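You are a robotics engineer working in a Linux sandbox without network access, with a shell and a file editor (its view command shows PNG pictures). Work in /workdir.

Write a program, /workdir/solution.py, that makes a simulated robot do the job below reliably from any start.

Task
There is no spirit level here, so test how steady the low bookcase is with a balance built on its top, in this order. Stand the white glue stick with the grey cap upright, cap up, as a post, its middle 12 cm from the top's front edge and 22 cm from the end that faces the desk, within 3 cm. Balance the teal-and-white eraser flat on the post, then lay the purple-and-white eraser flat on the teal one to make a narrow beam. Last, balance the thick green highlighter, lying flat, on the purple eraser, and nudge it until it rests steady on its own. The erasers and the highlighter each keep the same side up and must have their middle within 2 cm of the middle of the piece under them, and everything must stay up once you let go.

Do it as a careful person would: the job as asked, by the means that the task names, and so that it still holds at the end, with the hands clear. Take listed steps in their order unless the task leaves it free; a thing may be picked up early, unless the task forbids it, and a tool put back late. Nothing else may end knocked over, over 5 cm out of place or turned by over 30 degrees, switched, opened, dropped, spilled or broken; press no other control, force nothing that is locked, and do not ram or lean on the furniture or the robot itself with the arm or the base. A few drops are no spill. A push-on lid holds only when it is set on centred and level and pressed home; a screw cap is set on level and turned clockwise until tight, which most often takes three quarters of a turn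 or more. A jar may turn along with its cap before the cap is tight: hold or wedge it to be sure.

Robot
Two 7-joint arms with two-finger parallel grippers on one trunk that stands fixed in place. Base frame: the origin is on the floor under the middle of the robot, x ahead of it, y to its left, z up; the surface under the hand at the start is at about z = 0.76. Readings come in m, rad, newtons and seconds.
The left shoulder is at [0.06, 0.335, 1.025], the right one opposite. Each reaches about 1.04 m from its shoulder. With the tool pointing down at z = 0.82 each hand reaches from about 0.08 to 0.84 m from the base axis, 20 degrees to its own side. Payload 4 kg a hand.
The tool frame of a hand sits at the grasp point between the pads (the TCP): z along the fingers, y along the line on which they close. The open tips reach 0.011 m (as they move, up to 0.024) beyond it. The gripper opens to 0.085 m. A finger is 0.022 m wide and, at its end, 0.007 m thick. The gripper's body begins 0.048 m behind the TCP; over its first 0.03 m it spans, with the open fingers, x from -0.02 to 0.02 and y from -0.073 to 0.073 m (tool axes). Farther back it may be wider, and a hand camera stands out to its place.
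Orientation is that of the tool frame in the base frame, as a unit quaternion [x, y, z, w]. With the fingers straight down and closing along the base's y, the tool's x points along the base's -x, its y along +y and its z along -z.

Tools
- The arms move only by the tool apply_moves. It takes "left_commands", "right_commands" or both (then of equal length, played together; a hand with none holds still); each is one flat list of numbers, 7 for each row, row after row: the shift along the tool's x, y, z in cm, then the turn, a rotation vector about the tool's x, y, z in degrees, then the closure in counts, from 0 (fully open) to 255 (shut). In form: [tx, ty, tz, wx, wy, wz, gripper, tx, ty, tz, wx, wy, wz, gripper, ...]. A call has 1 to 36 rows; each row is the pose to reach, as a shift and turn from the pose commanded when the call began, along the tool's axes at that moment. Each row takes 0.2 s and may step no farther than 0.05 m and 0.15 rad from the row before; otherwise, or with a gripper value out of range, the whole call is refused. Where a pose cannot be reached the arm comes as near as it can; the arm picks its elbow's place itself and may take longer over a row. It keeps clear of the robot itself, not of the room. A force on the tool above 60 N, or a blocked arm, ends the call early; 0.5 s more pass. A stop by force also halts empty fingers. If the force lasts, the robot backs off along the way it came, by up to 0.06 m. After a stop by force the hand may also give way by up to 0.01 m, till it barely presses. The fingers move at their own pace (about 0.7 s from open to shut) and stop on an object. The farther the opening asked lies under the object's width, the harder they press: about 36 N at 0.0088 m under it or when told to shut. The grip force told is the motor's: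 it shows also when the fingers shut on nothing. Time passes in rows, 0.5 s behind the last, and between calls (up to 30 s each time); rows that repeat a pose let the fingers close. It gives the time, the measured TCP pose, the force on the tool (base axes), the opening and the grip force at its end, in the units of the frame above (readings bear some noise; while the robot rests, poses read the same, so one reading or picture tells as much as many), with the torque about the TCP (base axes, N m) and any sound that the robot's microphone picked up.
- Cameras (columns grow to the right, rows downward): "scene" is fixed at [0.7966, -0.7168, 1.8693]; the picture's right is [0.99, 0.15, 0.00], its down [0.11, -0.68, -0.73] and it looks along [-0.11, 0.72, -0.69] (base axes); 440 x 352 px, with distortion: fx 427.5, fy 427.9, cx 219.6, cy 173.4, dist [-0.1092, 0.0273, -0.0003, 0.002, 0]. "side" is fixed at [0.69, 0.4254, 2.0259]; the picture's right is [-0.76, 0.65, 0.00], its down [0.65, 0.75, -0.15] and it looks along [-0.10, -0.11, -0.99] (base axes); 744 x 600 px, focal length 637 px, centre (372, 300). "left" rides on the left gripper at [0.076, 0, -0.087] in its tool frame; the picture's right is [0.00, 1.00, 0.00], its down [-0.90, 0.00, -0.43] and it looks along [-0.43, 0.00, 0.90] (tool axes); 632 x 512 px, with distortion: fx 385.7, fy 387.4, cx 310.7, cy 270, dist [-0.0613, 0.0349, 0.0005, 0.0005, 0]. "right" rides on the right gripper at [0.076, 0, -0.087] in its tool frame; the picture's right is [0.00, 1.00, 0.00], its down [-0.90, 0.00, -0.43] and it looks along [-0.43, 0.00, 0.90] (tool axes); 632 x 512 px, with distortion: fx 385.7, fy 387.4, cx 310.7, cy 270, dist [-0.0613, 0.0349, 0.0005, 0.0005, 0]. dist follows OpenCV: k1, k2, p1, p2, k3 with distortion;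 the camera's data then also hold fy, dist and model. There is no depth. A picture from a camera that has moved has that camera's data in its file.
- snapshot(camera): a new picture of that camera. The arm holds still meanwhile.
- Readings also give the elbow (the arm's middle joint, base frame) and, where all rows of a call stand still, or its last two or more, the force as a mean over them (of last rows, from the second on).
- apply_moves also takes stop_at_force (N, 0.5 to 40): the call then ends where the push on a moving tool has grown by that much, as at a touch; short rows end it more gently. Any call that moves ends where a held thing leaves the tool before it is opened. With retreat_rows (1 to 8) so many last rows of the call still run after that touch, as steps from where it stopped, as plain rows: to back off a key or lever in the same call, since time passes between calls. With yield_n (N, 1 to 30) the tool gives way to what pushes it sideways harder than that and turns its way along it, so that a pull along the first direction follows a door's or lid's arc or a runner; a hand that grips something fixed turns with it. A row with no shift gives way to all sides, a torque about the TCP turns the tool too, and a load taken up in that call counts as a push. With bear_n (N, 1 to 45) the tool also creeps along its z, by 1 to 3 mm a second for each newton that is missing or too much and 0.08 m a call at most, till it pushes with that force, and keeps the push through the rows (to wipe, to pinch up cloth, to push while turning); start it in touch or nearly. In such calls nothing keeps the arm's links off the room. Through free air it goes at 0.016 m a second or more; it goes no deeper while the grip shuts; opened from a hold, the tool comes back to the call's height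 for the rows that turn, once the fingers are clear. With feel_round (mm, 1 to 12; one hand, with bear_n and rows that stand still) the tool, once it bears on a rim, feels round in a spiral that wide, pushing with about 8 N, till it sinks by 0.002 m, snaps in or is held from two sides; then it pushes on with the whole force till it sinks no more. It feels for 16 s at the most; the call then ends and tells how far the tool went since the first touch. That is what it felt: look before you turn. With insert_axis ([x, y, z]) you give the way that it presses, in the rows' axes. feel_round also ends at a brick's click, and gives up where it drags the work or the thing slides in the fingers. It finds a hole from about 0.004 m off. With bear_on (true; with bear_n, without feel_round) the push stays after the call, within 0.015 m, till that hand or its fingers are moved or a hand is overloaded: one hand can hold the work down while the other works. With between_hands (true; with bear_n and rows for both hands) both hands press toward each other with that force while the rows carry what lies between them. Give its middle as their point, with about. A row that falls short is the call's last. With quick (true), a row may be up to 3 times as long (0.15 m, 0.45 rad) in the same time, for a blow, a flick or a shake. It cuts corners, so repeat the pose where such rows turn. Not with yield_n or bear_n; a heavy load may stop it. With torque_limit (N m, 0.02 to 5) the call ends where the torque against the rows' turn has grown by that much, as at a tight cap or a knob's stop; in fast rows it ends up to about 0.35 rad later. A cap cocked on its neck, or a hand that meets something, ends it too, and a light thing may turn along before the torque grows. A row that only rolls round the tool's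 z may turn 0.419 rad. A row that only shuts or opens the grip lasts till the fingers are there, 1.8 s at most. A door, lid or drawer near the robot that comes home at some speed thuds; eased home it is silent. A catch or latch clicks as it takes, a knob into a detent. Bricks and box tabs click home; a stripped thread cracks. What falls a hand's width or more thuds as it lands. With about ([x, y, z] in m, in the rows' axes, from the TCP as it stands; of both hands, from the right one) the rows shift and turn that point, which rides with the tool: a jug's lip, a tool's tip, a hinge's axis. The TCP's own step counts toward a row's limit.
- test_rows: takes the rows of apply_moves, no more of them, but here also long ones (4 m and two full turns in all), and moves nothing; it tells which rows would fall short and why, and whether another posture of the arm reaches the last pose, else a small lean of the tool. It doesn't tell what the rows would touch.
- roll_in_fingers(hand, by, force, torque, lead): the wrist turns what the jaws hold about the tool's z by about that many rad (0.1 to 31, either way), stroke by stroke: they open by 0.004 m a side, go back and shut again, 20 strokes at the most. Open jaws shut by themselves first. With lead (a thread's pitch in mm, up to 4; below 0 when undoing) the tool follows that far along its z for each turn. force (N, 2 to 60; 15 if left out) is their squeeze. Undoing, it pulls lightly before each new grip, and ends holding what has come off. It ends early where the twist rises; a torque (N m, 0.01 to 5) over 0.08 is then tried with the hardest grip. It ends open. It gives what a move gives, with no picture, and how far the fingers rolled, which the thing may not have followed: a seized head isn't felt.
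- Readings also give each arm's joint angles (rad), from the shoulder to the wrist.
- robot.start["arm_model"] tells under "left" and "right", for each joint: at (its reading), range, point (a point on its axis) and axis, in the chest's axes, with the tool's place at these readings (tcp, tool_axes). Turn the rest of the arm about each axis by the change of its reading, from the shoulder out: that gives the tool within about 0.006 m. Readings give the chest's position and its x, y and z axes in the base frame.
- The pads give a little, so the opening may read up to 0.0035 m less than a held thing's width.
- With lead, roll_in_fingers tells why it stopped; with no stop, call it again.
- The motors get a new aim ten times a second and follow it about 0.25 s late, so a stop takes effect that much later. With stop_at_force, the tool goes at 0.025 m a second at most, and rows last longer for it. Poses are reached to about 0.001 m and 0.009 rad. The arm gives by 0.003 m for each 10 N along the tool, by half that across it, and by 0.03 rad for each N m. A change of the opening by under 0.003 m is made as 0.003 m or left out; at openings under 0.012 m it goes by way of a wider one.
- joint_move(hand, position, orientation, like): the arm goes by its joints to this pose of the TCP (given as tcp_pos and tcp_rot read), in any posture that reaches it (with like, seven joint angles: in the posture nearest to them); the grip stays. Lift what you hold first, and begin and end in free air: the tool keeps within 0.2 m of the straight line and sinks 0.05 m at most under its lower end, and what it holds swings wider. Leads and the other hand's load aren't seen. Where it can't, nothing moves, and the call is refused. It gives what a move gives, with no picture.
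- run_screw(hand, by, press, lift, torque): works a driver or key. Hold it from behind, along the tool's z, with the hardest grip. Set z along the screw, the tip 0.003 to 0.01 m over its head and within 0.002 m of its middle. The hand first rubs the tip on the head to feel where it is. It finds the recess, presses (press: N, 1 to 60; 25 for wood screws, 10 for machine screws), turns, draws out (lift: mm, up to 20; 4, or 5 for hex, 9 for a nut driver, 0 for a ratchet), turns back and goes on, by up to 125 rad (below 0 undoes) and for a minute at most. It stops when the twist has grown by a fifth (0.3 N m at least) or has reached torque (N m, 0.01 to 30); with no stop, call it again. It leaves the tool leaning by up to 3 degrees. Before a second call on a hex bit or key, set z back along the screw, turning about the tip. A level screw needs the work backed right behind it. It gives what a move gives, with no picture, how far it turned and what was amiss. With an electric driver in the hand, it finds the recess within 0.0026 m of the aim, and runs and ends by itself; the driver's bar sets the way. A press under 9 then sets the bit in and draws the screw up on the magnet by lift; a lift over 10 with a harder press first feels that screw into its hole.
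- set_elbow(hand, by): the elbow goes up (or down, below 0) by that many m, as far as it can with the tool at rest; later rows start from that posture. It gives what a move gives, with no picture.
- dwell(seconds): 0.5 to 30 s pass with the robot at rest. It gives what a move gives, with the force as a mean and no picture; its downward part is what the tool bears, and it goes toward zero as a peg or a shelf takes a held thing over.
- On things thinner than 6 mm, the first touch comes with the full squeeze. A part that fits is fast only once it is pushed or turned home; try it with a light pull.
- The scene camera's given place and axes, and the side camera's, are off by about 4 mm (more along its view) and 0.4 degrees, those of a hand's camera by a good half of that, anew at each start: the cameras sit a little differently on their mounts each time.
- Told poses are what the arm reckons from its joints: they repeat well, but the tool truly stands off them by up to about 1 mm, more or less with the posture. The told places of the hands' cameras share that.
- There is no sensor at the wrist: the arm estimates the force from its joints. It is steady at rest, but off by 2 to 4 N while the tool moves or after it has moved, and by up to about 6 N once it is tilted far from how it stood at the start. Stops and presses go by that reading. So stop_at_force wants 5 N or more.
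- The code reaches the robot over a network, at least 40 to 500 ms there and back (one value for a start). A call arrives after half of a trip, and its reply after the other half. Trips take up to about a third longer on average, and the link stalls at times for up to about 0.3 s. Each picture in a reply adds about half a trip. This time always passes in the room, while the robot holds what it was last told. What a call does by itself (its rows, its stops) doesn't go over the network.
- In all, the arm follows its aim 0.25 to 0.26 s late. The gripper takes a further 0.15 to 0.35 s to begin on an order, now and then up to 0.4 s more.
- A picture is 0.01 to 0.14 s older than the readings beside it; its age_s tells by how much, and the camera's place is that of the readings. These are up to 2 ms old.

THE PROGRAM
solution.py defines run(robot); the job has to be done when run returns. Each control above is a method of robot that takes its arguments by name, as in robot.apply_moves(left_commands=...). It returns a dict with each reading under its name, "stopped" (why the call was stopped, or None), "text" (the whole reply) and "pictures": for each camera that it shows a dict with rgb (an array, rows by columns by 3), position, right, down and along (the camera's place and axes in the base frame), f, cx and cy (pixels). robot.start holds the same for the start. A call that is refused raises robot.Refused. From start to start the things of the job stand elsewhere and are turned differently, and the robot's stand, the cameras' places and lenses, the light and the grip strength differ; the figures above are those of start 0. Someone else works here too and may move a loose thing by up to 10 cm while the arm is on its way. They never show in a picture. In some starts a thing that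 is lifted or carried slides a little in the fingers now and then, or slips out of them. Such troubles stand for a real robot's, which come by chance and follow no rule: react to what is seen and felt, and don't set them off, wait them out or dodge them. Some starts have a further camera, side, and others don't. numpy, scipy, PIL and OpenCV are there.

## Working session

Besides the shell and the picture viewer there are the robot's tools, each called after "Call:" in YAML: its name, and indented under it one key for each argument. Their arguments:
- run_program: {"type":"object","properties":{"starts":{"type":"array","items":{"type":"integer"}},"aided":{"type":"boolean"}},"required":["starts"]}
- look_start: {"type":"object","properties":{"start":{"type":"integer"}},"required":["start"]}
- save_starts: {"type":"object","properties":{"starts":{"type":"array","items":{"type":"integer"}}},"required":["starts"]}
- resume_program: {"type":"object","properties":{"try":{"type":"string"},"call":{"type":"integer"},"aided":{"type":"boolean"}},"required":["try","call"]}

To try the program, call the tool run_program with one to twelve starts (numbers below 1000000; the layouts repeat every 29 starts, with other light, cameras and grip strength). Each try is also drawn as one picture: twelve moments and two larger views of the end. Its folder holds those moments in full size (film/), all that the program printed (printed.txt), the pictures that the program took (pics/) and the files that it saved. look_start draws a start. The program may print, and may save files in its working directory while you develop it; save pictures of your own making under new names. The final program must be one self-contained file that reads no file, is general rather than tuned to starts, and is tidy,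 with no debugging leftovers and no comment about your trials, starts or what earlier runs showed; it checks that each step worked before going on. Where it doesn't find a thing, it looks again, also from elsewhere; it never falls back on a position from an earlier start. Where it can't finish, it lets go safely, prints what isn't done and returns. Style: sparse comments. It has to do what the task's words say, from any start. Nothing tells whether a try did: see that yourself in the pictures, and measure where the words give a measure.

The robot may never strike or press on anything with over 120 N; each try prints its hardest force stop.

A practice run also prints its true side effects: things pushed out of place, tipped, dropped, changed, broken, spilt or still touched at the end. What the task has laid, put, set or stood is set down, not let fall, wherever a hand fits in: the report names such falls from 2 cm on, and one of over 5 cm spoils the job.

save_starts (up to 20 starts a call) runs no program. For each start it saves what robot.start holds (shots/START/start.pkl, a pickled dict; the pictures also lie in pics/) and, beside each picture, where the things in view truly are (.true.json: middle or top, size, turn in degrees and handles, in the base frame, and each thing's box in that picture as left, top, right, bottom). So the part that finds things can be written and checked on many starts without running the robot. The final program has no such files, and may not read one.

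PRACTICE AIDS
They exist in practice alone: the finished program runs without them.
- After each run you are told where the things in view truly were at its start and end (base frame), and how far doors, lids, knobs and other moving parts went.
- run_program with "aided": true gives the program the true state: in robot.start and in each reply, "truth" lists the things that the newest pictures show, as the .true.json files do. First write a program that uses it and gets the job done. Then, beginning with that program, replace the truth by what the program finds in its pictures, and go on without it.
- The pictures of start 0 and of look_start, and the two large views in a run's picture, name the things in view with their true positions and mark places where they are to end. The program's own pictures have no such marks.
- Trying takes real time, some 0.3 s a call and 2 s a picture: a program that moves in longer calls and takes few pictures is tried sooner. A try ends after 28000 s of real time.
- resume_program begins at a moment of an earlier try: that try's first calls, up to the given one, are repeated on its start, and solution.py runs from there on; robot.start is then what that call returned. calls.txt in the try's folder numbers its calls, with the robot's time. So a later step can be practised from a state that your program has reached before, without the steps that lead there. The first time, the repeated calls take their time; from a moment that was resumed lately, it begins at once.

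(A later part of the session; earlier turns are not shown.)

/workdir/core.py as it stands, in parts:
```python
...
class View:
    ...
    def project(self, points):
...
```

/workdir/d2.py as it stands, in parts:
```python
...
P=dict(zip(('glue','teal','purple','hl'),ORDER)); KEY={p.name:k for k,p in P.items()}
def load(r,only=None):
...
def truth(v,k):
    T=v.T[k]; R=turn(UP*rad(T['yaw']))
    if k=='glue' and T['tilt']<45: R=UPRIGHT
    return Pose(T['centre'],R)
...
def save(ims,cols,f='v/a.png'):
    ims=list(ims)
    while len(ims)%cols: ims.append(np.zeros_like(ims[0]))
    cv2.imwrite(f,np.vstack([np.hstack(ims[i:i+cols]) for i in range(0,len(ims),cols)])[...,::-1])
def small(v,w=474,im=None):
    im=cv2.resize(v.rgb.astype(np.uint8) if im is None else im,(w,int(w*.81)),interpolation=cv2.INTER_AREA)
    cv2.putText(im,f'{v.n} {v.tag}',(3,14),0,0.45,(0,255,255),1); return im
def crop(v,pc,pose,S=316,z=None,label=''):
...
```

```bash
cd /workdir && sed -n 850,1146p core.py
```

```text
        else:
            pose = self.where[piece]
        self.arm.jaws(grasp.width - 0.005, 6)
        if abs(self.arm.gap - grasp.width) > 0.003:
            self.arm.jaws(grasp.opening, 4)
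            raise Trouble(f"the fingers missed the {piece.name}")
        self.load, self.grasp, self.held = piece, grasp, view.tool.inverse() * pose
        self.held.pos[1], self.held_support = 0, 0
        del self.where[piece]
        self.check_load()

    def check_load(self):
        """Checks that the load is still in the fingers and measures how it sits there."""
        piece = self.load
        if self.arm.gap < self.grasp.width - 0.0035:
            self.load = None
            self.arm.wait(1.5)
            raise Trouble(f"the {piece.name} slipped out of the fingers")
        view = self.look()
        axes, before = turn(azimuth_of(view.tool) * UP), view.tool * self.held
        doubts = (0.003, 0.001, 0.003 if piece is GLUE else 0.001), (0.005, 0.05 if piece.is_round else 0.02, 0.02), axes
        pose, support = piece.fit([view], before, *doubts)
        if support < 0.92 * self.held_support:
            drops = np.arange(-0.032, 0.005, 0.004) if piece is GLUE else (0, -0.003)
            for ahead, up in itertools.product(np.arange(-0.015, 0.0271, 0.003), drops):
                other, backing = piece.fit([view], before.shifted(axes @ [ahead, 0, up]), *doubts)
                if backing - 2 * norm(other.pos - before.pos) > support - 2 * norm(pose.pos - before.pos):
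                    pose, support = other, backing
        if support < 0.35:
            raise Trouble(f"the {piece.name} can't be made out in the fingers")
        pose = Pose(pose.pos if norm(pose.pos - before.pos) > 0.0015 else before.pos,
                    pose.rot if norm(before.turn_to(pose)) > rad(2.5) else before.rot)
        self.held, self.held_support = view.tool.inverse() * pose, min(max(support, self.held_support), 0.95)
        return view

    # Carrying and setting down

    def tool_for(self, pose):
        return pose * self.held.inverse()

    def carry(self, goal):
        """Takes the load to a pose as low over the top as the things on the way allow."""
        for _ in range(6):
            start, load = self.arm.aim, self.arm.aim * self.held
            lowest = start.pos[2] + max(0, self.top.z + 0.02 - load.pos[2] + self.load.half_height(load))
            end, points = self.tool_for(goal), self.obstacles()
            height = cheapest(lowest + np.array([0, 0.015, 0.04, 0.08, 0.11, 0.14]), lambda z: 6 * (z - lowest),
                              lambda z: self.way_strain([start.at_height(z), end.at_height(z)], self.arm.gap, points, True))
            if not height:
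                raise Trouble(f"there is no way to carry the {self.load.name}")
            if height > start.pos[2] + 0.004:
                self.arm.move(start.at_height(height), step=0.008)
            elif norm(end.pos[:2] - start.pos[:2]) > 0.005 or norm(start.turn_to(end)) > 0.05:
                if not self.arm.move(end.at_height(start.pos[2]), step=0.012, swing=0.08, guard=9):
                    self.check_load()
                    self.arm.move(self.arm.aim.shifted(0.012 * UP), step=0.008)
            elif self.arm.move(end, step=0.012):
                return self.check_load()
            self.check_load()
        raise Trouble(f"the {self.load.name} could not be carried")

    def best_place(self, options, but=()):
        """Of (pose, cost) options for the load, the pose that suits the arm best."""
        def awkwardness(option):
            tool = self.tool_for(option[0])
            return option[1] + 0.3 * abs(wrapped(azimuth_of(tool) - bearing(tool.pos - SHOULDER)))

        def crowding(option):
            tool = self.tool_for(option[0])
            return (self.shaft_strain(tool, self.grasp.width + 0.012, but)
                    + self.strain(tool, self.grasp.width, self.obstacles(but), True))

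        best = cheapest(options, awkwardness, crowding)
        if not best:
            raise Trouble(f"there is no room to set the {self.load.name} down")
        return best[0]

    def set_down(self, goal, but=()):
        """Lowers the load onto the goal from just over it and lets go, nudging it till it rests on its own."""
        piece, grasp = self.load, self.grasp
        for _ in range(5):
            for _ in range(4):
                self.arm.move(self.tool_for(goal).shifted(0.005 * UP), step=0.005, swing=0.05)
                pose = self.check_load().tool * self.held
                if norm(pose.pos - goal.pos - 0.005 * UP) < 0.0025 and norm(pose.turn_to(goal)) < rad(3):
                    break
            touched = self.arm.lower_to_touch(0.013)
            pose = self.check_load().tool * self.held
            if not touched:
                raise Trouble(f"the {piece.name} found nothing to rest on")
            if norm((pose.pos - goal.pos)[:2]) > 0.003 or norm(pose.turn_to(goal)) > rad(4):
                continue
            self.arm.jaws(grasp.width + 0.006, 10)
            self.where[piece] = pose
            drift = self.watch(piece)
            if drift is None or norm(drift) < 0.0012:
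                break
            goal = goal.shifted(-0.0015 * drift / norm(drift))
            self.arm.jaws(grasp.width - 0.005, 8)
            del self.where[piece]
        else:
            raise Trouble(f"the {piece.name} would not rest steady")
        self.load = None
        wide = self.shaft_strain(self.arm.aim, grasp.width + 0.03, [*but, piece]) < 0.6
        self.arm.jaws(grasp.width + (0.03 if wide else 0.012), 4)
        self.go(self.arm.aim.shifted(0.06 * UP), step=0.01)

    def watch(self, piece):
        """How far a piece creeps between the parted fingers, or None if it is no longer seen there."""
        poses = []
        for seconds in (0, 2.5) if piece is HIGHLIGHTER else (0,):
            if seconds:
                self.arm.wait(seconds)
            pose, support = piece.fit_resting([self.look()], self.where[piece])
            if support < 0.4:
                return None
            poses.append(pose)
        drift = (poses[-1].pos - self.where[piece].pos) + 2 * (poses[-1].pos - poses[0].pos)
        sideways = self.arm.aim.rot[:, 1]
        return sideways * (drift @ sideways) if piece is HIGHLIGHTER else np.zeros(3)

    def set_aside(self):
        """Sets the load down on a free spot of the top, the way it was taken up."""
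        piece, pose = self.load, self.arm.aim * self.held
        axis = np.abs(pose.rot[2]).argmax()
        level = Pose([0, 0, 0], turn(np.cross(pose.rot[:, axis] * np.sign(pose.rot[2, axis]), UP)) @ pose.rot)
        spots = lattice(self.top.at(0.08, 0.08, piece.half_height(level)), *0.035 * self.top.axes, (4, 12)).reshape(-1, 3)
        spots = spots[norm((spots - self.top.at(FROM_FRONT, FROM_END))[:, :2], axis=1) > 0.12]
        goal = self.best_place([(Pose(spot, turn(yaw * UP) @ level.rot), 2 * norm(spot - pose.pos))
                                for spot in spots for yaw in rad([0, -40, 40, -80, 80])])
        self.carry(goal.shifted(0.02 * UP))
        self.set_down(goal)

    # The balance

    def stand_post(self):
        site = self.top.at(FROM_FRONT, FROM_END, GLUE.size[0] / 2)
        shifts = [np.zeros(3)] + [0.015 * heading(a) for a in rad(np.arange(0, 360, 45))]
        goal = self.best_place([(Pose(site + shift, turn(yaw * UP) @ UPRIGHT), 20 * norm(shift))
                                for shift in shifts for yaw in rad(np.arange(0, 360, 15))])
        self.carry(goal.shifted(0.02 * UP))
        self.set_down(goal)

    def seat(self, piece, yaw):
        """The pose in which a piece lies on the tower as built so far, over the post's middle."""
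        height = GLUE.size[0] / 2 + sum(below.size[2] for below in ORDER[1:self.built]) + piece.size[2] / 2
        return Pose(self.where[GLUE].pos + height * UP, turn(yaw * UP))

    def stack(self, piece):
        tower = ORDER[:self.built]
        # A beam at 45 degrees to the arm lets the hand come along it or across it.
        if self.built == 1:
            yaws = bearing(self.where[GLUE].pos - SHOULDER) + rad([45, 135, 225, 315])
        else:
            yaws = bearing(self.where[tower[-1]].rot[:, 0]) + rad([90, 270] if piece is HIGHLIGHTER else [0, 180])
        if norm((self.arm.aim * self.held).pos - self.seat(piece, 0).pos) > 0.03:
            self.check_support(self.carry(self.waiting_place(piece)))
        now = bearing((self.arm.aim * self.held).rot[:, 0])
        goal = self.best_place([(self.seat(piece, yaw), 0.1 * abs(wrapped(yaw - now))) for yaw in yaws], tower)
        over = goal.shifted(0.015 * UP)
        self.arm.move(self.tool_for(Pose([*(self.arm.aim * self.held).pos[:2], over.pos[2]], over.rot)), step=0.01, swing=0.1)
        self.check_load()
        self.arm.move(self.tool_for(over), step=0.012)
        self.check_load()
        self.set_down(goal, tower)

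    def waiting_place(self, piece):
        """A place beside the tower and well inside the top, where the load rises and the tower is in view."""
        load, over = self.arm.aim * self.held, self.seat(piece, 0).pos + 0.015 * UP
        outward, options = bearing(over - SHOULDER), []
        for side, distance in itertools.product(rad(np.arange(-100, 101, 20)), (0.085, 0.11)):
            spot = over - distance * heading(outward + side)
            azimuth = outward + np.clip(side, -rad(45), rad(45))
            pose = Pose(spot, turn((azimuth - azimuth_of(self.arm.aim)) * UP) @ np.eye(3) @ self.level(load))
            inset = min(*self.top.measure(spot), 0.11)
            low = self.tool_for(pose).at_height(self.top.z + 0.04)
            crowding = min(self.way_strain([low, self.tool_for(pose)], self.arm.gap, self.obstacles(), True), 1)
            options.append((pose, 3 * norm((spot - load.pos)[:2]) - 12 * inset + 2 * distance + crowding))
        return self.best_place(options)

    @staticmethod
    def level(pose):
        return turn(bearing(pose.rot[:, 0]) * UP)

    def fit_tower(self, views, level):
        piece = ORDER[level]
        return piece.fit_resting([view.without(self.bodies(ORDER[level + 1:self.built])) for view in views], self.where[piece])

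    def check_support(self, view):
        view = view.without([(view.tool * self.held)(self.load.corners)])
        upper = ORDER[self.built - 1]
        pose, support = self.fit_tower([view], self.built - 1)
        if upper.share_in(view, self.where[upper]) > 0.5 and (support < 0.4 or norm(pose.pos - self.where[upper].pos) > 0.005):
            raise Trouble(f"the {upper.name} is no longer in its place")

    def inspect(self):
        """Looks at the tower from above and from the side, and keeps as built only what stands as it should."""
        if not self.built:
            return
        post = self.where[GLUE].pos
        outward = bearing(post - SHOULDER)
        views = []
        for back, tilt in ((0.04, 40), (0.12, 68)):
            self.travel(Pose([*(post - back * heading(outward))[:2], self.top.z + TRAVEL_HEIGHT], tool_axes(outward, rad(tilt))), FULL_GAP)
            views.append(self.look())
        fits = [self.fit_tower(views, level) for level in range(self.built)]
        standing = max([level + 1 for level, (_, support) in enumerate(fits) if support > 0.5], default=0)
        for level, (pose, support) in enumerate(fits):
            if level >= standing or support > 0.5:
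                self.note(ORDER[level], pose if level < standing else None)
        self.built = standing
        if standing:
            self.top.z = self.where[GLUE].pos[2] - GLUE.size[0] / 2
            limit = 0.024 if standing == 1 else 0.006
            if self.offset(standing - 1) > limit:
                self.built -= 1
        self.refresh(views[0])

    def offset(self, level):
        base = self.where[ORDER[level - 1]].pos if level else self.top.at(FROM_FRONT, FROM_END)
        return norm((self.where[ORDER[level]].pos - base)[:2])

    def add_piece(self):
        piece = ORDER[self.built]
        self.find_missing()
        if piece not in self.where:
            raise Trouble(f"the {piece.name} is nowhere to be seen")
        if piece is GLUE:
            site = self.top.at(FROM_FRONT, FROM_END)
            for other in ORDER[1:]:
                if other in self.where and norm((self.where[other](other.skin) - site)[:, :2], axis=1).min() < 0.04:
                    self.pick(other)
                    self.set_aside()
        self.pick(piece)
        if piece is GLUE:
            self.stand_post()
        else:
            self.stack(piece)
        self.built += 1

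    def free_hand(self):
        """Sets down whatever is held, on a free spot or else right below."""
        if not self.load:
            return
        self.where.pop(self.load, None)
        self.arm.jaws(self.grasp.width - 0.005)
        try:
            self.check_load()
            self.set_aside()
        except Trouble:
            if self.load:
                self.arm.move(self.arm.aim.at_height(self.top.z + 0.02), step=0.005, guard=5)
                self.arm.jaws(self.grasp.width + 0.012, 10)
                self.load = None

    def build(self):
        self.survey()
        for _ in range(14):
            try:
                try:
                    self.add_piece()
                except Trouble as trouble:
                    print(f"Trying again: {trouble}.")
                    self.free_hand()
                self.inspect()
                if self.built == len(ORDER):
                    self.arm.wait(3)
                    self.inspect()
            except Trouble as trouble:
                print(f"Trying again: {trouble}.")
            if self.built == len(ORDER):
                return

    def withdraw(self):
        if self.top:
            self.free_hand()
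            self.travel(self.rest_pose(), FULL_GAP)

    def report(self):
        for level, piece in enumerate(ORDER):
            if level >= self.built:
                print(f"Not done: the {piece.name} is not in its place.")
            elif level:
                print(f"The {piece.name} lies {1000 * self.offset(level):.0f} mm off the middle of the {ORDER[level - 1].name}.")
            else:
                x, y = self.top.measure(self.where[piece].pos)
                print(f"The {piece.name} stands {100 * x:.1f} cm from the front edge and {100 * y:.1f} cm from the desk end.")


def run(robot):
    builder = Builder(robot)
    for step in (builder.build, builder.withdraw):
        try:
            step()
        except (Trouble, robot.Refused) as trouble:
            print(f"Stopped: {trouble}.")
    builder.report()
```

```bash
cd /workdir && ls runs | tr '\n' ' '; for s in 3 9 18; do echo "=== $s"; grep -v -E "LOOSE|TOWER" runs/011_start$s/dbg.txt | cut -c1-190 | head -60; done
```

```text
003_start4 004_start4 005_start4 006_start0 006_start1 006_start2 006_start3 007_start3 008_start0 008_start2 008_start3 009_start1 009_start10 009_start11 009_start13 009_start18 009_start19 009_start25 009_start5 009_start6 009_start7 009_start8 009_start9 010_start5 011_start1 011_start12 011_start13 011_start14 011_start15 011_start18 011_start19 011_start2 011_start3 011_start6 011_start8 011_start9 === 3
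[19 44s] HELD glue stick err [-0.  -1.5  0.4] slide [0. 0. 0.] 0.0 sup 0.95
[21 46s] HELD glue stick err [-0.4 -1.6  1.3] slide [ 0. -0. -0.] 0.0 sup 0.95
[23 56s] HELD glue stick err [-0.4 -1.4  0.8] slide [0. 0. 0.] 0.0 sup 0.95
[25 58s] HELD glue stick err [-0.4 -1.4  1.6] slide [ 0.  0. -0.] 0.0 sup 0.95
[27 60s] HELD glue stick err [-1.1 -1.3  1.2] slide [ 0.  0. -0.] 0.0 sup 0.95
[34 68s] TOUCH True 4.5 [0.  1.6 5.3]
[35 68s] HELD glue stick err [-0.7 -1.2  0.8] slide [-0.  0. -0.] 0.0 sup 0.95
[37 73s] WATCH glue stick [0. 0. 0.]
[53 98s] HELD teal eraser err [ 0.3 -1.3 -1.8] slide [ 0. -0.  0.] 0.0 sup 0.95
[55 100s] HELD teal eraser err [-0.5 -1.2 -1.6] slide [0. 0. 0.] 0.0 sup 0.95
[57 106s] HELD teal eraser err [ 0.1 -1.3 -1. ] slide [ 0.  0. -0.] 0.0 sup 0.95
[59 109s] HELD teal eraser err [-0.2 -0.8 -1.1] slide [0. 0. 0.] 0.0 sup 0.95
[61 110s] HELD teal eraser err [-0.  -0.9 -1. ] slide [-0.  0.  0.] 0.0 sup 0.95
[63 113s] HELD teal eraser err [-0.5 -1.4 -1.5] slide [0. 0. 0.] 0.0 sup 0.95
[65 115s] HELD teal eraser err [-0.4 -0.7 -1.7] slide [ 0. -0.  0.] 0.0 sup 0.95
[75 126s] TOUCH True 7.1 [ 0.2 -0.2  4.2]
[76 126s] HELD teal eraser err [-0.4 -0.7 -1.8] slide [0. 0. 0.] 0.0 sup 0.95
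[78 130s] WATCH teal eraser [0. 0. 0.]
[94 156s] HELD purple eraser err [-0.7 -1.1 -2.4] slide [0. 0. 0.] 0.0 sup 0.95
[96 161s] HELD purple eraser err [-1.1 -1.  -1.9] slide [ 0.  0. -0.] 0.0 sup 0.95
[98 173s] HELD purple eraser err [ 0.2 -1.8  1.8] slide [-0. -0.  0.] 0.0 sup 0.95
[100 174s] HELD purple eraser err [ 0.4 -0.7  1.8] slide [0. 0. 0.] 0.0 sup 0.95
[104 184s] HELD purple eraser err [-0.1 -0.8  1.5] slide [0. 0. 0.] 0.0 sup 0.95
[107 196s] STOP stopped in row 27 (left hand): the force on the tool changed by as much as was asked; the  [0.7653 0.2863 0.9299] [-1.8  0.5  2.4]
[127 228s] HELD purple eraser err [-0.5 -1.6  0.1] slide [0. 0. 0.] 0.0 sup 0.95
[129 230s] HELD purple eraser err [-0.1 -1.6 -0.2] slide [0. 0. 0.] 0.0 sup 0.95
[131 232s] HELD purple eraser err [-0.6 -1.3  0.7] slide [ 0. -0.  0.] 0.0 sup 0.95
[133 235s] HELD purple eraser err [-0.3 -1.9  0.3] slide [0. 0. 0.] 0.0 sup 0.95
[137 244s] HELD purple eraser err [-0.  -1.1  0.7] slide [-0. -0.  0.] 0.0 sup 0.95
[140 256s] STOP stopped in row 27 (left hand): the force on the tool changed by as much as was asked; the  [0.7652 0.2864 0.9283] [0.9 1.1 2.5]
[161 294s] HELD purple eraser err [ 0.  -1.2  0.1] slide [ 0. -0.  0.] 0.0 sup 0.95
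[163 296s] HELD purple eraser err [-0.6 -0.8  0.4] slide [ 0. -0.  0.] 0.0 sup 0.95
[165 298s] HELD purple eraser err [ 0.2 -1.4 -0.1] slide [0. 0. 0.] 0.0 sup 0.95
[167 302s] HELD purple eraser err [-0.3 -1.4 -0.1] slide [0. 0. 0.] 0.0 sup 0.95
[169 303s] HELD purple eraser err [-0.3 -1.4 -0.3] slide [ 0. -0.  0.] 0.0 sup 0.95
[170 306s] STOP stopped in row 6 (left hand): the held thing left the tool; the commanded pose is now the  [0.7482 0.3122 1.0514] [-0.9  0.2  2.1]
[187 330s] HELD purple eraser err [-0.5 -1.8  0.3] slide [ 0.  0. -0.] 0.0 sup 0.95
[189 332s] HELD purple eraser err [-0.3 -0.9 -0.3] slide [0. 0. 0.] 0.0 sup 0.95
[191 335s] HELD purple eraser err [ 0.  -0.9  0.6] slide [0. 0. 0.] 0.0 sup 0.95
[193 338s] HELD purple eraser err [-0.6 -1.6  0.2] slide [ 0. -0.  0.] 0.0 sup 0.95
[197 348s] HELD purple eraser err [-0.2 -1.8  0.1] slide [0. 0. 0.] 0.0 sup 0.95
[200 360s] STOP stopped in row 27 (left hand): the force on the tool changed by as much as was asked; the  [0.7648 0.2873 0.9283] [0.6 0.  3.3]
[217 388s] HELD purple eraser err [-0.8 -1.8  0.2] slide [ 0. -0.  0.] 0.0 sup 0.95
[218 390s] STOP stopped in row 3 (left hand): the held thing left the tool; the commanded pose is now the  [0.7652 0.2862 0.948 ] [0.4 0.  0.3]
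[235 416s] HELD purple eraser err [-0.3 -1.2  0.2] slide [0. 0. 0.] 0.0 sup 0.95
[237 418s] HELD purple eraser err [ 0.1 -0.9  0.9] slide [-0.  0.  0.] 0.0 sup 0.95
[239 420s] HELD purple eraser err [-0.7 -1.1  0.5] slide [0. 0. 0.] 0.0 sup 0.95
[241 423s] HELD purple eraser err [-0.3 -1.4  0.5] slide [ 0.  0. -0.] 0.0 sup 0.95
[245 432s] HELD purple eraser err [-0.9 -1.   0.2] slide [-0.  0.  0.] 0.0 sup 0.95
[248 444s] STOP stopped in row 27 (left hand): the force on the tool changed by as much as was asked; the  [0.7661 0.2862 0.9279] [-0.4 -0.1  4.7]
[267 473s] HELD purple eraser err [-0.2 -0.8  0.1] slide [ 0.  0. -0.] 0.0 sup 0.95
[269 475s] HELD purple eraser err [-0.6 -1.4  0.6] slide [0. 0. 0.] 0.0 sup 0.95
[271 477s] HELD purple eraser err [ 0.4 -1.3  0.1] slide [0. 0. 0.] 0.0 sup 0.95
[273 480s] HELD purple eraser err [-0.3 -1.   0.1] slide [-0. -0.  0.] 0.0 sup 0.95
[277 489s] HELD purple eraser err [ 0.  -1.3  0.2] slide [ 0.  0. -0.] 0.0 sup 0.95
[280 501s] STOP stopped in row 27 (left hand): the force on the tool changed by as much as was asked; the  [0.7647 0.2871 0.9287] [ 0.5 -0.5  4.2]
[297 528s] HELD purple eraser err [ 0.  -1.7 -0.2] slide [ 0. -0.  0.] 0.0 sup 0.95
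[299 530s] HELD purple eraser err [-0.4 -0.9  0.4] slide [0. 0. 0.] 0.0 sup 0.95
[301 532s] HELD purple eraser err [ 0.1 -1.3 -0.4] slide [0. 0. 0.] 0.0 sup 0.95
[303 535s] HELD purple eraser err [-0.3 -1.  -0.6] slide [-0.  0.  0.] 0.0 sup 0.95
=== 9
[19 43s] HELD glue stick err [-1.3  1.1 -0.2] slide [0. 0. 0.] 0.0 sup 0.95
[21 45s] HELD glue stick err [-1.1  0.8  0.4] slide [ 0. -0. -0.] 0.0 sup 0.95
[23 53s] HELD glue stick err [-0.4  0.4  0.7] slide [0. 0. 0.] 0.0 sup 0.95
[25 54s] HELD glue stick err [-0.4  0.5  0.5] slide [ 0.  0. -0.] 0.0 sup 0.95
[27 56s] HELD glue stick err [-0.9  1.1  0.7] slide [0. 0. 0.] 0.0 sup 0.95
[35 64s] TOUCH True 4.7 [-2.8 -2.2  0.9]
[36 64s] HELD glue stick err [-1.   1.  -0.1] slide [0. 0. 0.] 0.0 sup 0.95
[38 68s] WATCH glue stick [0. 0. 0.]
[48 86s] MOVED teal [0.73, 0.38, 0.906] [0.746, 0.321, 0.906] -90.0 0 tcp [0.7234 0.381  1.0885]
[49 86s] MOVED teal [0.746, 0.321, 0.906] [0.754, 0.295, 0.906] -90.0 0 tcp [0.7229 0.3799 0.951 ]
[59 99s] HELD teal eraser err [-0.9  1.  -1. ] slide [ 0.  0. -0.] 0.0 sup 0.95
[61 101s] HELD teal eraser err [-0.2  0.9 -0.4] slide [ 0.  0. -0.] 0.0 sup 0.95
[63 105s] HELD teal eraser err [-0.4  0.6 -1. ] slide [-0. -0.  0.] 0.0 sup 0.95
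[65 108s] HELD teal eraser err [-0.1  0.3 -1. ] slide [-0.  0.  0.] 0.0 sup 0.95
[67 109s] HELD teal eraser err [-0.1  0.2 -0.9] slide [0. 0. 0.] 0.0 sup 0.95
[69 112s] HELD teal eraser err [-0.2  0.1 -1.1] slide [ 0. -0.  0.] 0.0 sup 0.95
[71 114s] HELD teal eraser err [-0.1  0.7 -0.8] slide [0. 0. 0.] 0.0 sup 0.95
[80 123s] TOUCH True 4.9 [0.  0.9 1.9]
[81 123s] HELD teal eraser err [ 0.   0.6 -1.1] slide [ 0. -0. -0.] 0.0 sup 0.95
[83 127s] WATCH teal eraser [0. 0. 0.]
[99 150s] HELD purple eraser err [-0.3  0.4  0.3] slide [-0. -0.  0.] 0.0 sup 0.94
[101 154s] HELD purple eraser err [0.  0.4 0.7] slide [-2.9  0.2  3.5] 0.0 sup 0.95
[102 157s] STOP stopped in row 4 (left hand): the held thing left the tool; the commanded pose is now the  [0.7357 0.0711 1.0586] [-0.3 -1.5 -2. ]
[155 231s] END cpu 16
=== 18
[19 44s] HELD glue stick err [-0.2  0.2 -1.1] slide [0. 0. 0.] 0.0 sup 0.86
[21 46s] HELD glue stick err [-0.1 -0.4 -0.8] slide [ 0. -0. -0.] 0.0 sup 0.86
[23 53s] HELD glue stick err [ -8.    0.9 -13.7] slide [-27.3  -0.1  16.1] 0.0 sup 0.86
[25 56s] HELD glue stick err [ -9.7   1.  -10.9] slide [ 2.3 -0.  -2.4] 0.0 sup 0.86
[27 59s] HELD glue stick err [ -6.8   0.7 -15.3] slide [-2.6  0.1  4.5] 0.0 sup 0.86
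[29 61s] HELD glue stick err [ -7.    0.5 -15.4] slide [-0.  0.  0.] 0.0 sup 0.86
[42 74s] TOUCH False 13.3 [-0.9  1.  -2.2]
[43 74s] HELD glue stick err [ -6.4   0.7 -14.9] slide [ 0. -0. -0.] 0.0 sup 0.86
[45 76s] HELD glue stick err [ -6.4   0.7 -14.8] slide [0. 0. 0.] 0.0 sup 0.86
[47 80s] HELD glue stick err [ -6.2   1.  -15. ] slide [0. 0. 0.] 0.0 sup 0.86
[49 87s] HELD glue stick err [ -6.5   1.  -15. ] slide [0. 0. 0.] 0.0 sup 0.86
[51 89s] HELD glue stick err [ -6.5   0.8 -15.2] slide [0. 0. 0.] 0.0 sup 0.86
[53 92s] HELD glue stick err [ -6.4   0.4 -15.2] slide [ 0. -0. -0.] 0.0 sup 0.86
[66 104s] TOUCH False 13.5 [-0.5  0.7 -3.7]
[67 104s] HELD glue stick err [ -8.2   0.6 -12.3] slide [ 1.7 -0.  -2.1] 0.0 sup 0.86
[68 107s] STOP stopped in row 4 (left hand): the force on the tool changed by as much as was asked; the c [0.8557 0.3066 0.9828] [-1.2  2.2 -3.5]
[81 130s] HELD glue stick err [ 0.5 -0.3  0.5] slide [0. 0. 0.] 0.0 sup 0.94
[82 133s] STOP stopped in row 8 (left hand): the held thing left the tool; the commanded pose is now the  [0.8224 0.3152 0.9858] [-0.4 -0.4 -1.8]
[83 135s] MOVED glue [0.831, 0.292, 0.913] [0.828, 0.282, 0.913] -104.0 90 tcp [0.8224 0.3152 0.9858]
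[95 154s] HELD glue stick err [ 0.6 -0.5  1.2] slide [-0.  0. -0.] 0.0 sup 0.95
[97 157s] HELD glue stick err [-0.1 -0.1  0.1] slide [-1.4  0.1  0.8] 0.0 sup 0.95
[98 164s] STOP stopped in row 30 (left hand): the held thing left the tool; the commanded pose is now the [0.7859 0.1998 0.9638] [ 0.7  1.2 -1.3]
[103 176s] END cpu 21
```

```bash
cd /workdir && python - <<'E'
import pickle
s=pickle.load(open('shots/0/start.pkl','rb'))
m=s['arm_model']
import pprint
pprint.pprint(m['left'],width=200,compact=True)
print([k for k in s])
E
ls runs/011_start3; head -c 1500 runs/011_start3/calls.txt
```

```text
{'at': [-0.05934, 0.0843, -0.35133, 1.36485, 0.03054, 1.69489, 2.85344],
 'axis': [[0.0, 0.0, -1.0], [-0.0593, 0.9982, 0.0], [0.0841, 0.005, 0.9964], [0.2867, 0.9576, -0.029], [0.9513, -0.281, 0.1264], [0.2831, 0.9591, 0.0014], [0.0029, 0.0006, -1.0]],
 'point': [[0.06, 0.33, -0.1284], [0.0597, 0.3354, 0.0], [0.077, 0.3428, 0.2096], [0.0928, 0.3377, 0.4195], [0.2893, 0.2731, 0.446], [0.39, 0.2431, 0.4594], [0.3905, 0.2431, 0.2919]],
 'range': [[-3.05433, 3.05433], [-2.19911, 2.19911], [-3.05433, 3.05433], [0.03491, 2.53073], [-3.05433, 3.05433], [-2.04204, 2.04204], [-3.05433, 3.05433]],
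 'slides': [False, False, False, False, False, False, False],
 'tcp': [0.3909, 0.2431, 0.1499],
 'tool_axes': [[-1.0, -0.0011, -0.0029], [-0.0011, 1.0, 0.0006], [0.0029, 0.0006, -1.0]]}
['stopped', 'text', 'clock', 'left_tcp_pos', 'left_tcp_rot', 'left_ft_force', 'left_ft_torque', 'left_finger_gap', 'left_grasp_force', 'left_joint angles', 'left_elbow', 'right_tcp_pos', 'right_tcp_rot', 'right_ft_force', 'right_ft_torque', 'right_finger_gap', 'right_grasp_force', 'right_joint angles', 'right_elbow', 'chest position', 'chest axes', 'pictures', 'arm_model']
calls.txt
dbg.txt
film
film.png
log2.pkl
pics
printed.txt
solution.py
1 2.4 s apply_moves
2 10.6 s joint_move
3 12.0 s apply_moves
4 12.3 s snapshot
5 14.9 s apply_moves
6 15.2 s snapshot
7 17.6 s apply_moves
8 17.9 s snapshot
9 20.1 s apply_moves
10 20.4 s snapshot
11 33.4 s apply_moves
12 33.7 s snapshot
13 35.2 s apply_moves
14 35.6 s snapshot
15 36.8 s apply_moves
16 40.5 s apply_moves
17 40.9 s snapshot
18 44.1 s apply_moves
19 44.4 s snapshot
20 46.1 s apply_moves
21 46.4 s snapshot
22 56.1 s apply_moves
23 56.4 s snapshot
24 57.6 s apply_moves
25 58.0 s snapshot
26 59.8 s apply_moves
27 60.1 s snapshot
28 61.3 s apply_moves
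29 62.3 s apply_moves
30 63.4 s apply_moves
31 64.4 s apply_moves
32 65.7 s apply_moves
33 66.8 s apply_moves
34 67.8 s apply_moves
35 68.1 s snapshot
36 72.9 s apply_moves
37 73.2 s snapshot
38 75.7 s apply_moves
39 77.7 s apply_moves
40 79.5 s apply_moves
41 81.2 s apply_moves
42 81.5 s snapshot
43 84.1 s apply_moves
44 84.4 s snapshot
45 87.7 s apply_moves
46 88.0 s snapshot
47 90.7 s apply_moves
48 91.0 s snapshot
49 92.9 s apply_moves
50 94.8 s apply_moves
51 95.1 s snapshot
52 98.1 s apply_moves
53 98.4 s snapshot
54 100.1 s apply_moves
55 100.4 s snapshot
56 105.6 s apply_moves
57 106.0 s snapshot
58 108.6 s apply_moves
59 108.9 s snapshot
60 110.1 s apply_moves
61 110.4 s snapshot
62 113.0 s apply_moves
63 113.3 s snapshot
64 114.9 s apply_moves
65 115.3 s snapshot
66 116.6 s apply_moves
67 117.6 s apply_moves
68 118.6 s apply_moves
69 119.6 s apply_moves
70 120.6 s apply_moves
71 121.6 s apply_moves
72 122.7 
```

```bash
cd /workdir && grep -E "Trying|Not done|lies|stands" runs/011_start3/printed.txt | head -20; sed -n 90,112p runs/011_start3/calls.txt; for s in 1 8 15; do echo == $s; grep -B3 -A3 "out of reach" runs/011_start$s/printed.txt | cut -c1-170; done
```

```text
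Trying again: a pose was out of reach.
Trying again: a pose was out of reach.
Trying again: there is no room to set the purple eraser down.
Trying again: a pose was out of reach.
Trying again: the purple eraser slipped out of the fingers.
Trying again: a pose was out of reach.
Trying again: a pose was out of reach.
Trying again: a pose was out of reach.
Trying again: a pose was out of reach.
Trying again: a pose was out of reach.
Trying again: a pose was out of reach.
Trying again: a pose was out of reach.
The glue stick stands 11.9 cm from the front edge and 22.1 cm from the desk end.
The teal eraser lies 1 mm off the middle of the glue stick.
Not done: the purple eraser is not in its place.
Not done: the highlighter is not in its place.
90 150.3 s apply_moves
91 152.2 s apply_moves
92 152.5 s snapshot
93 155.7 s apply_moves
94 156.0 s snapshot
95 161.1 s apply_moves
96 161.4 s snapshot
97 172.8 s apply_moves
98 173.1 s snapshot
99 174.3 s apply_moves
100 174.6 s snapshot
101 179.1 s apply_moves
102 182.7 s apply_moves
103 183.9 s apply_moves
104 184.2 s snapshot
105 187.5 s apply_moves
106 189.7 s apply_moves
107 196.1 s apply_moves
108 199.3 s apply_moves
109 202.4 s apply_moves
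110 204.8 s apply_moves
111 205.2 s snapshot
112 207.2 s apply_moves
== 1
Trying again: the purple eraser slipped out of the fingers.
[100 143s] LOOSE purple eraser MISSING
[115 173s] HELD purple eraser err [-0.4 -0.1 -1.2] slide [-2.3 -0.1  2.6] 0.0 sup 0.95
Trying again: a pose was out of reach.
[161 238s] STOP stopped in row 6 (left hand): the force on the tool changed by as much as was asked; the c [0.7609 0.115  1.0419] [ 1.1 -0.2 -2.4]
[167 249s] LOOSE highlighter MISSING
[186 278s] HELD highlighter err [ 1.6 -1.  -3.5] slide [-2.1 -0.1  2.5] 0.0 sup 0.91
== 8
Trying again: the highlighter slipped out of the fingers.
[141 243s] LOOSE highlighter [28.7 18.2 -1.7]
[143 248s] LOOSE highlighter [28.5 17.7 -1.7]
Trying again: a pose was out of reach.
[166 296s] STOP stopped in row 29 (left hand): the force on the tool changed by as much as was asked; the  [0.7605 0.1133 0.9305] [ 1.3 -2.  -0.8]
[172 308s] LOOSE highlighter MISSING
[191 340s] HELD highlighter err [ 0.9 -1.7 -3.7] slide [-1.9 -0.1  2.2] 0.0 sup 0.95
== 15
[292 356s] LOOSE highlighter [33.7 -9.  -1.6]
[294 360s] LOOSE highlighter [34.1 -9.6 -1.6]
[296 362s] LOOSE highlighter [23.5 -5.7 -0.6]
Trying again: a pose was out of reach.
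[321 406s] STOP stopped in row 30 (left hand): the force on the tool changed by as much as was asked; the  [0.7613 0.1119 0.9309] [0.3 1.1 0.5]
[327 417s] LOOSE highlighter MISSING
[361 457s] WATCH highlighter [-2.1595 -1.5551 -0.0105]
```

View /workdir/runs/011_start3/film.png

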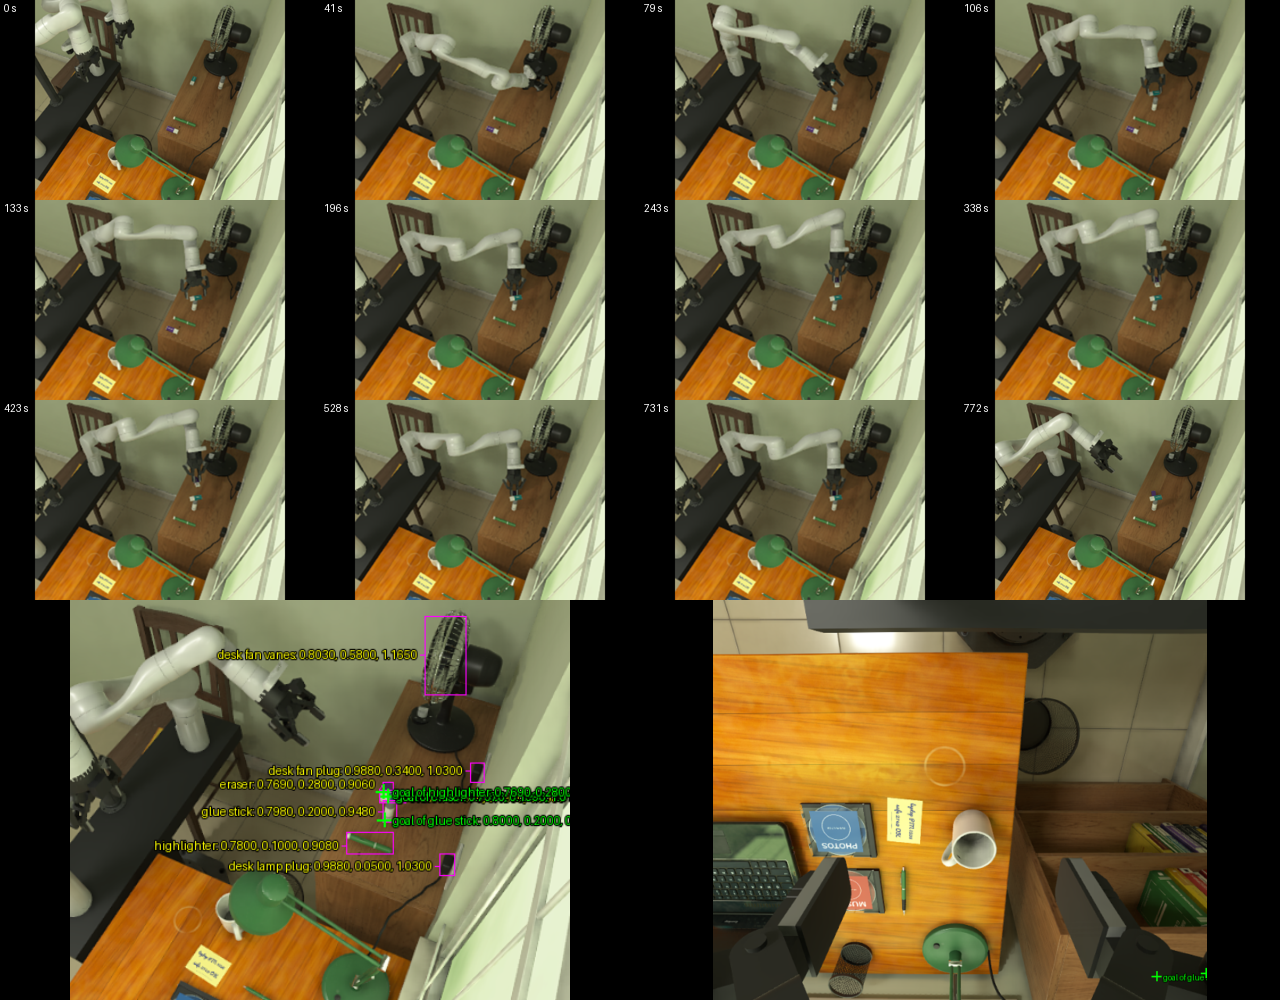

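```bash
cd /workdir && cat > t20.py <<'E'
import pickle,sys,glob
for r in sorted(glob.glob('runs/01[01]_*')):
    L=pickle.load(open(r+'/log2.pkl','rb'))
    print(r)
    for k in ('glue','teal','purple','hl'):
        last=None; out=[]
        for l in L:
            t=l['T'].get(k)
            if not t or 'tilt' not in t or k not in l['seen']: continue
            v=t['tilt']
            if last is None or abs(v-last)>=3:
                out.append(f"{l['n']}:{v}{'h' if l['load'] else ''}"); last=v
        if len(out)>1: print('  ',k,' '.join(out), 'end',L[-1]['T'][k])
E
python t20.py
```

```text
runs/010_start5
   hl 4:0 139:6h 144:0 163:6h 186:0h end {'name': 'highlighter', 'centre': [0.798, 0.201, 1.028], 'size': [0.122, 0.017, 0.017], 'yaw': -55.0, 'tilt': 0, 'foot_top_z': [1.019, 1.037]}
runs/011_start1
   purple 4:0 115:3h 133:0h end {'name': 'eraser', 'centre': [0.797, 0.202, 1.014], 'size': [0.062, 0.022, 0.012], 'yaw': 34.0, 'tilt': 0, 'foot_top_z': [1.009, 1.02]}
runs/011_start12
   hl 4:0 162:19h end {'name': 'highlighter', 'centre': [0.794, 0.195, 1.028], 'size': [0.122, 0.017, 0.017], 'yaw': -55.0, 'tilt': 18, 'foot_top_z': [1.017, 1.039]}
runs/011_start13
runs/011_start14
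runs/011_start15
   hl 4:0 249:3h 272:0 end {'name': 'highlighter', 'centre': [0.797, 0.197, 1.028], 'size': [0.122, 0.017, 0.017], 'yaw': -52.0, 'tilt': 0, 'foot_top_z': [1.019, 1.037]}
runs/011_start18
   glue 4:0 23:19h 72:90 end {'name': 'glue stick', 'centre': [0.829, 0.249, 0.913], 'size': [0.025, 0.024, 0.097], 'yaw': 166.0, 'tilt': 90, 'foot_top_z': [0.895, 0.93]}
runs/011_start19
   hl 4:0 140:3h 163:0h end {'name': 'highlighter', 'centre': [0.796, 0.202, 1.028], 'size': [0.122, 0.017, 0.017], 'yaw': -55.0, 'tilt': 0, 'foot_top_z': [1.019, 1.037]}
runs/011_start2
runs/011_start3
   purple 4:0 340:180 end {'name': 'eraser', 'centre': [0.769, 0.28, 0.906], 'size': [0.062, 0.022, 0.012], 'yaw': -64.0, 'tilt': 180, 'foot_top_z': [0.9, 0.912]}
runs/011_start6
runs/011_start8
runs/011_start9
```

```bash
cd /workdir && cat > t21.py <<'E'
from d2 import *
ims=[]
V=load('runs/011_start3',lambda l:l['n'] in (92,) or 335<l['n']<380)
print([(v.n,v.tag,v.T['purple']['tilt']) for v in V[4:]])
def raw(v,pc,pose,S=400):
    px=np.clip(v.project(pose(pc.corners)),0,[632,512]); c=(px.min(0)+px.max(0))/2; z=S/(1.15*(px.max(0)-px.min(0)).max())
    M=np.array([[z,0,S/2-z*c[0]],[0,z,S/2-z*c[1]]]); im=cv2.warpAffine(v.rgb.astype(np.uint8),M,(S,S),flags=cv2.INTER_CUBIC)
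    cv2.putText(im,f'{v.n} {v.tag}',(3,14),0,0.45,(0,255,255),1); return im
for v in V[4:]:
    if v.tag.endswith('pick') or 'pick' in v.tag: ims.append(raw(v,P['purple'],truth(v,'purple')))
ims=ims[:4]
V=load('runs/011_start12',lambda l:l['n']>120)
print([(v.n,v.tag,v.T['hl']['tilt']) for v in V[4:]])
vs=[v for v in V[4:] if v.built==3 or v.built==4]
for v in [vs[1],vs[2],vs[3],vs[4],vs[-6],vs[-5],vs[-2],vs[-1]]: ims.append(raw(v,P['hl'],truth(v,'hl')))
save(ims,4)
E
python t21.py
```

```text
[(92, 'add_piece/pick', 0), (340, 'build/inspect', 180), (342, 'build/inspect', 180), (344, 'add_piece/pick', 180), (346, 'add_piece/pick', 180), (349, 'add_piece/pick', 180), (351, 'check2/check_load', 180), (353, 'check2/check_load', 180), (355, 'check2/check_load', 180), (357, 'check2/check_load', 180), (361, 'check2/check_load', 180), (368, 'build/inspect', 180), (370, 'build/inspect', 180), (372, 'add_piece/pick', 180), (374, 'add_piece/pick', 180), (377, 'add_piece/pick', 180), (379, 'check2/check_load', 180)]
[(122, 'build/inspect', 0), (124, 'build/inspect', 0), (126, 'add_piece/pick', 0), (128, 'add_piece/pick', 0), (131, 'add_piece/pick', 0), (133, 'check2/check_load', 0), (135, 'check2/check_load', 0), (137, 'check2/check_load', 0), (139, 'check2/check_load', 0), (141, 'check2/check_load', 0), (143, 'check2/check_load', 0), (145, 'check2/check_load', 0), (155, 'check2/check_load', 0), (157, 'watch2/watch', 0), (159, 'watch2/watch', 0), (162, 'check2/check_load', 19), (173, 'check2/check_load', 19), (175, 'watch2/watch', 18), (179, 'build/inspect', 18), (181, 'build/inspect', 18), (184, 'build/inspect', 18), (186, 'build/inspect', 18)]
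```

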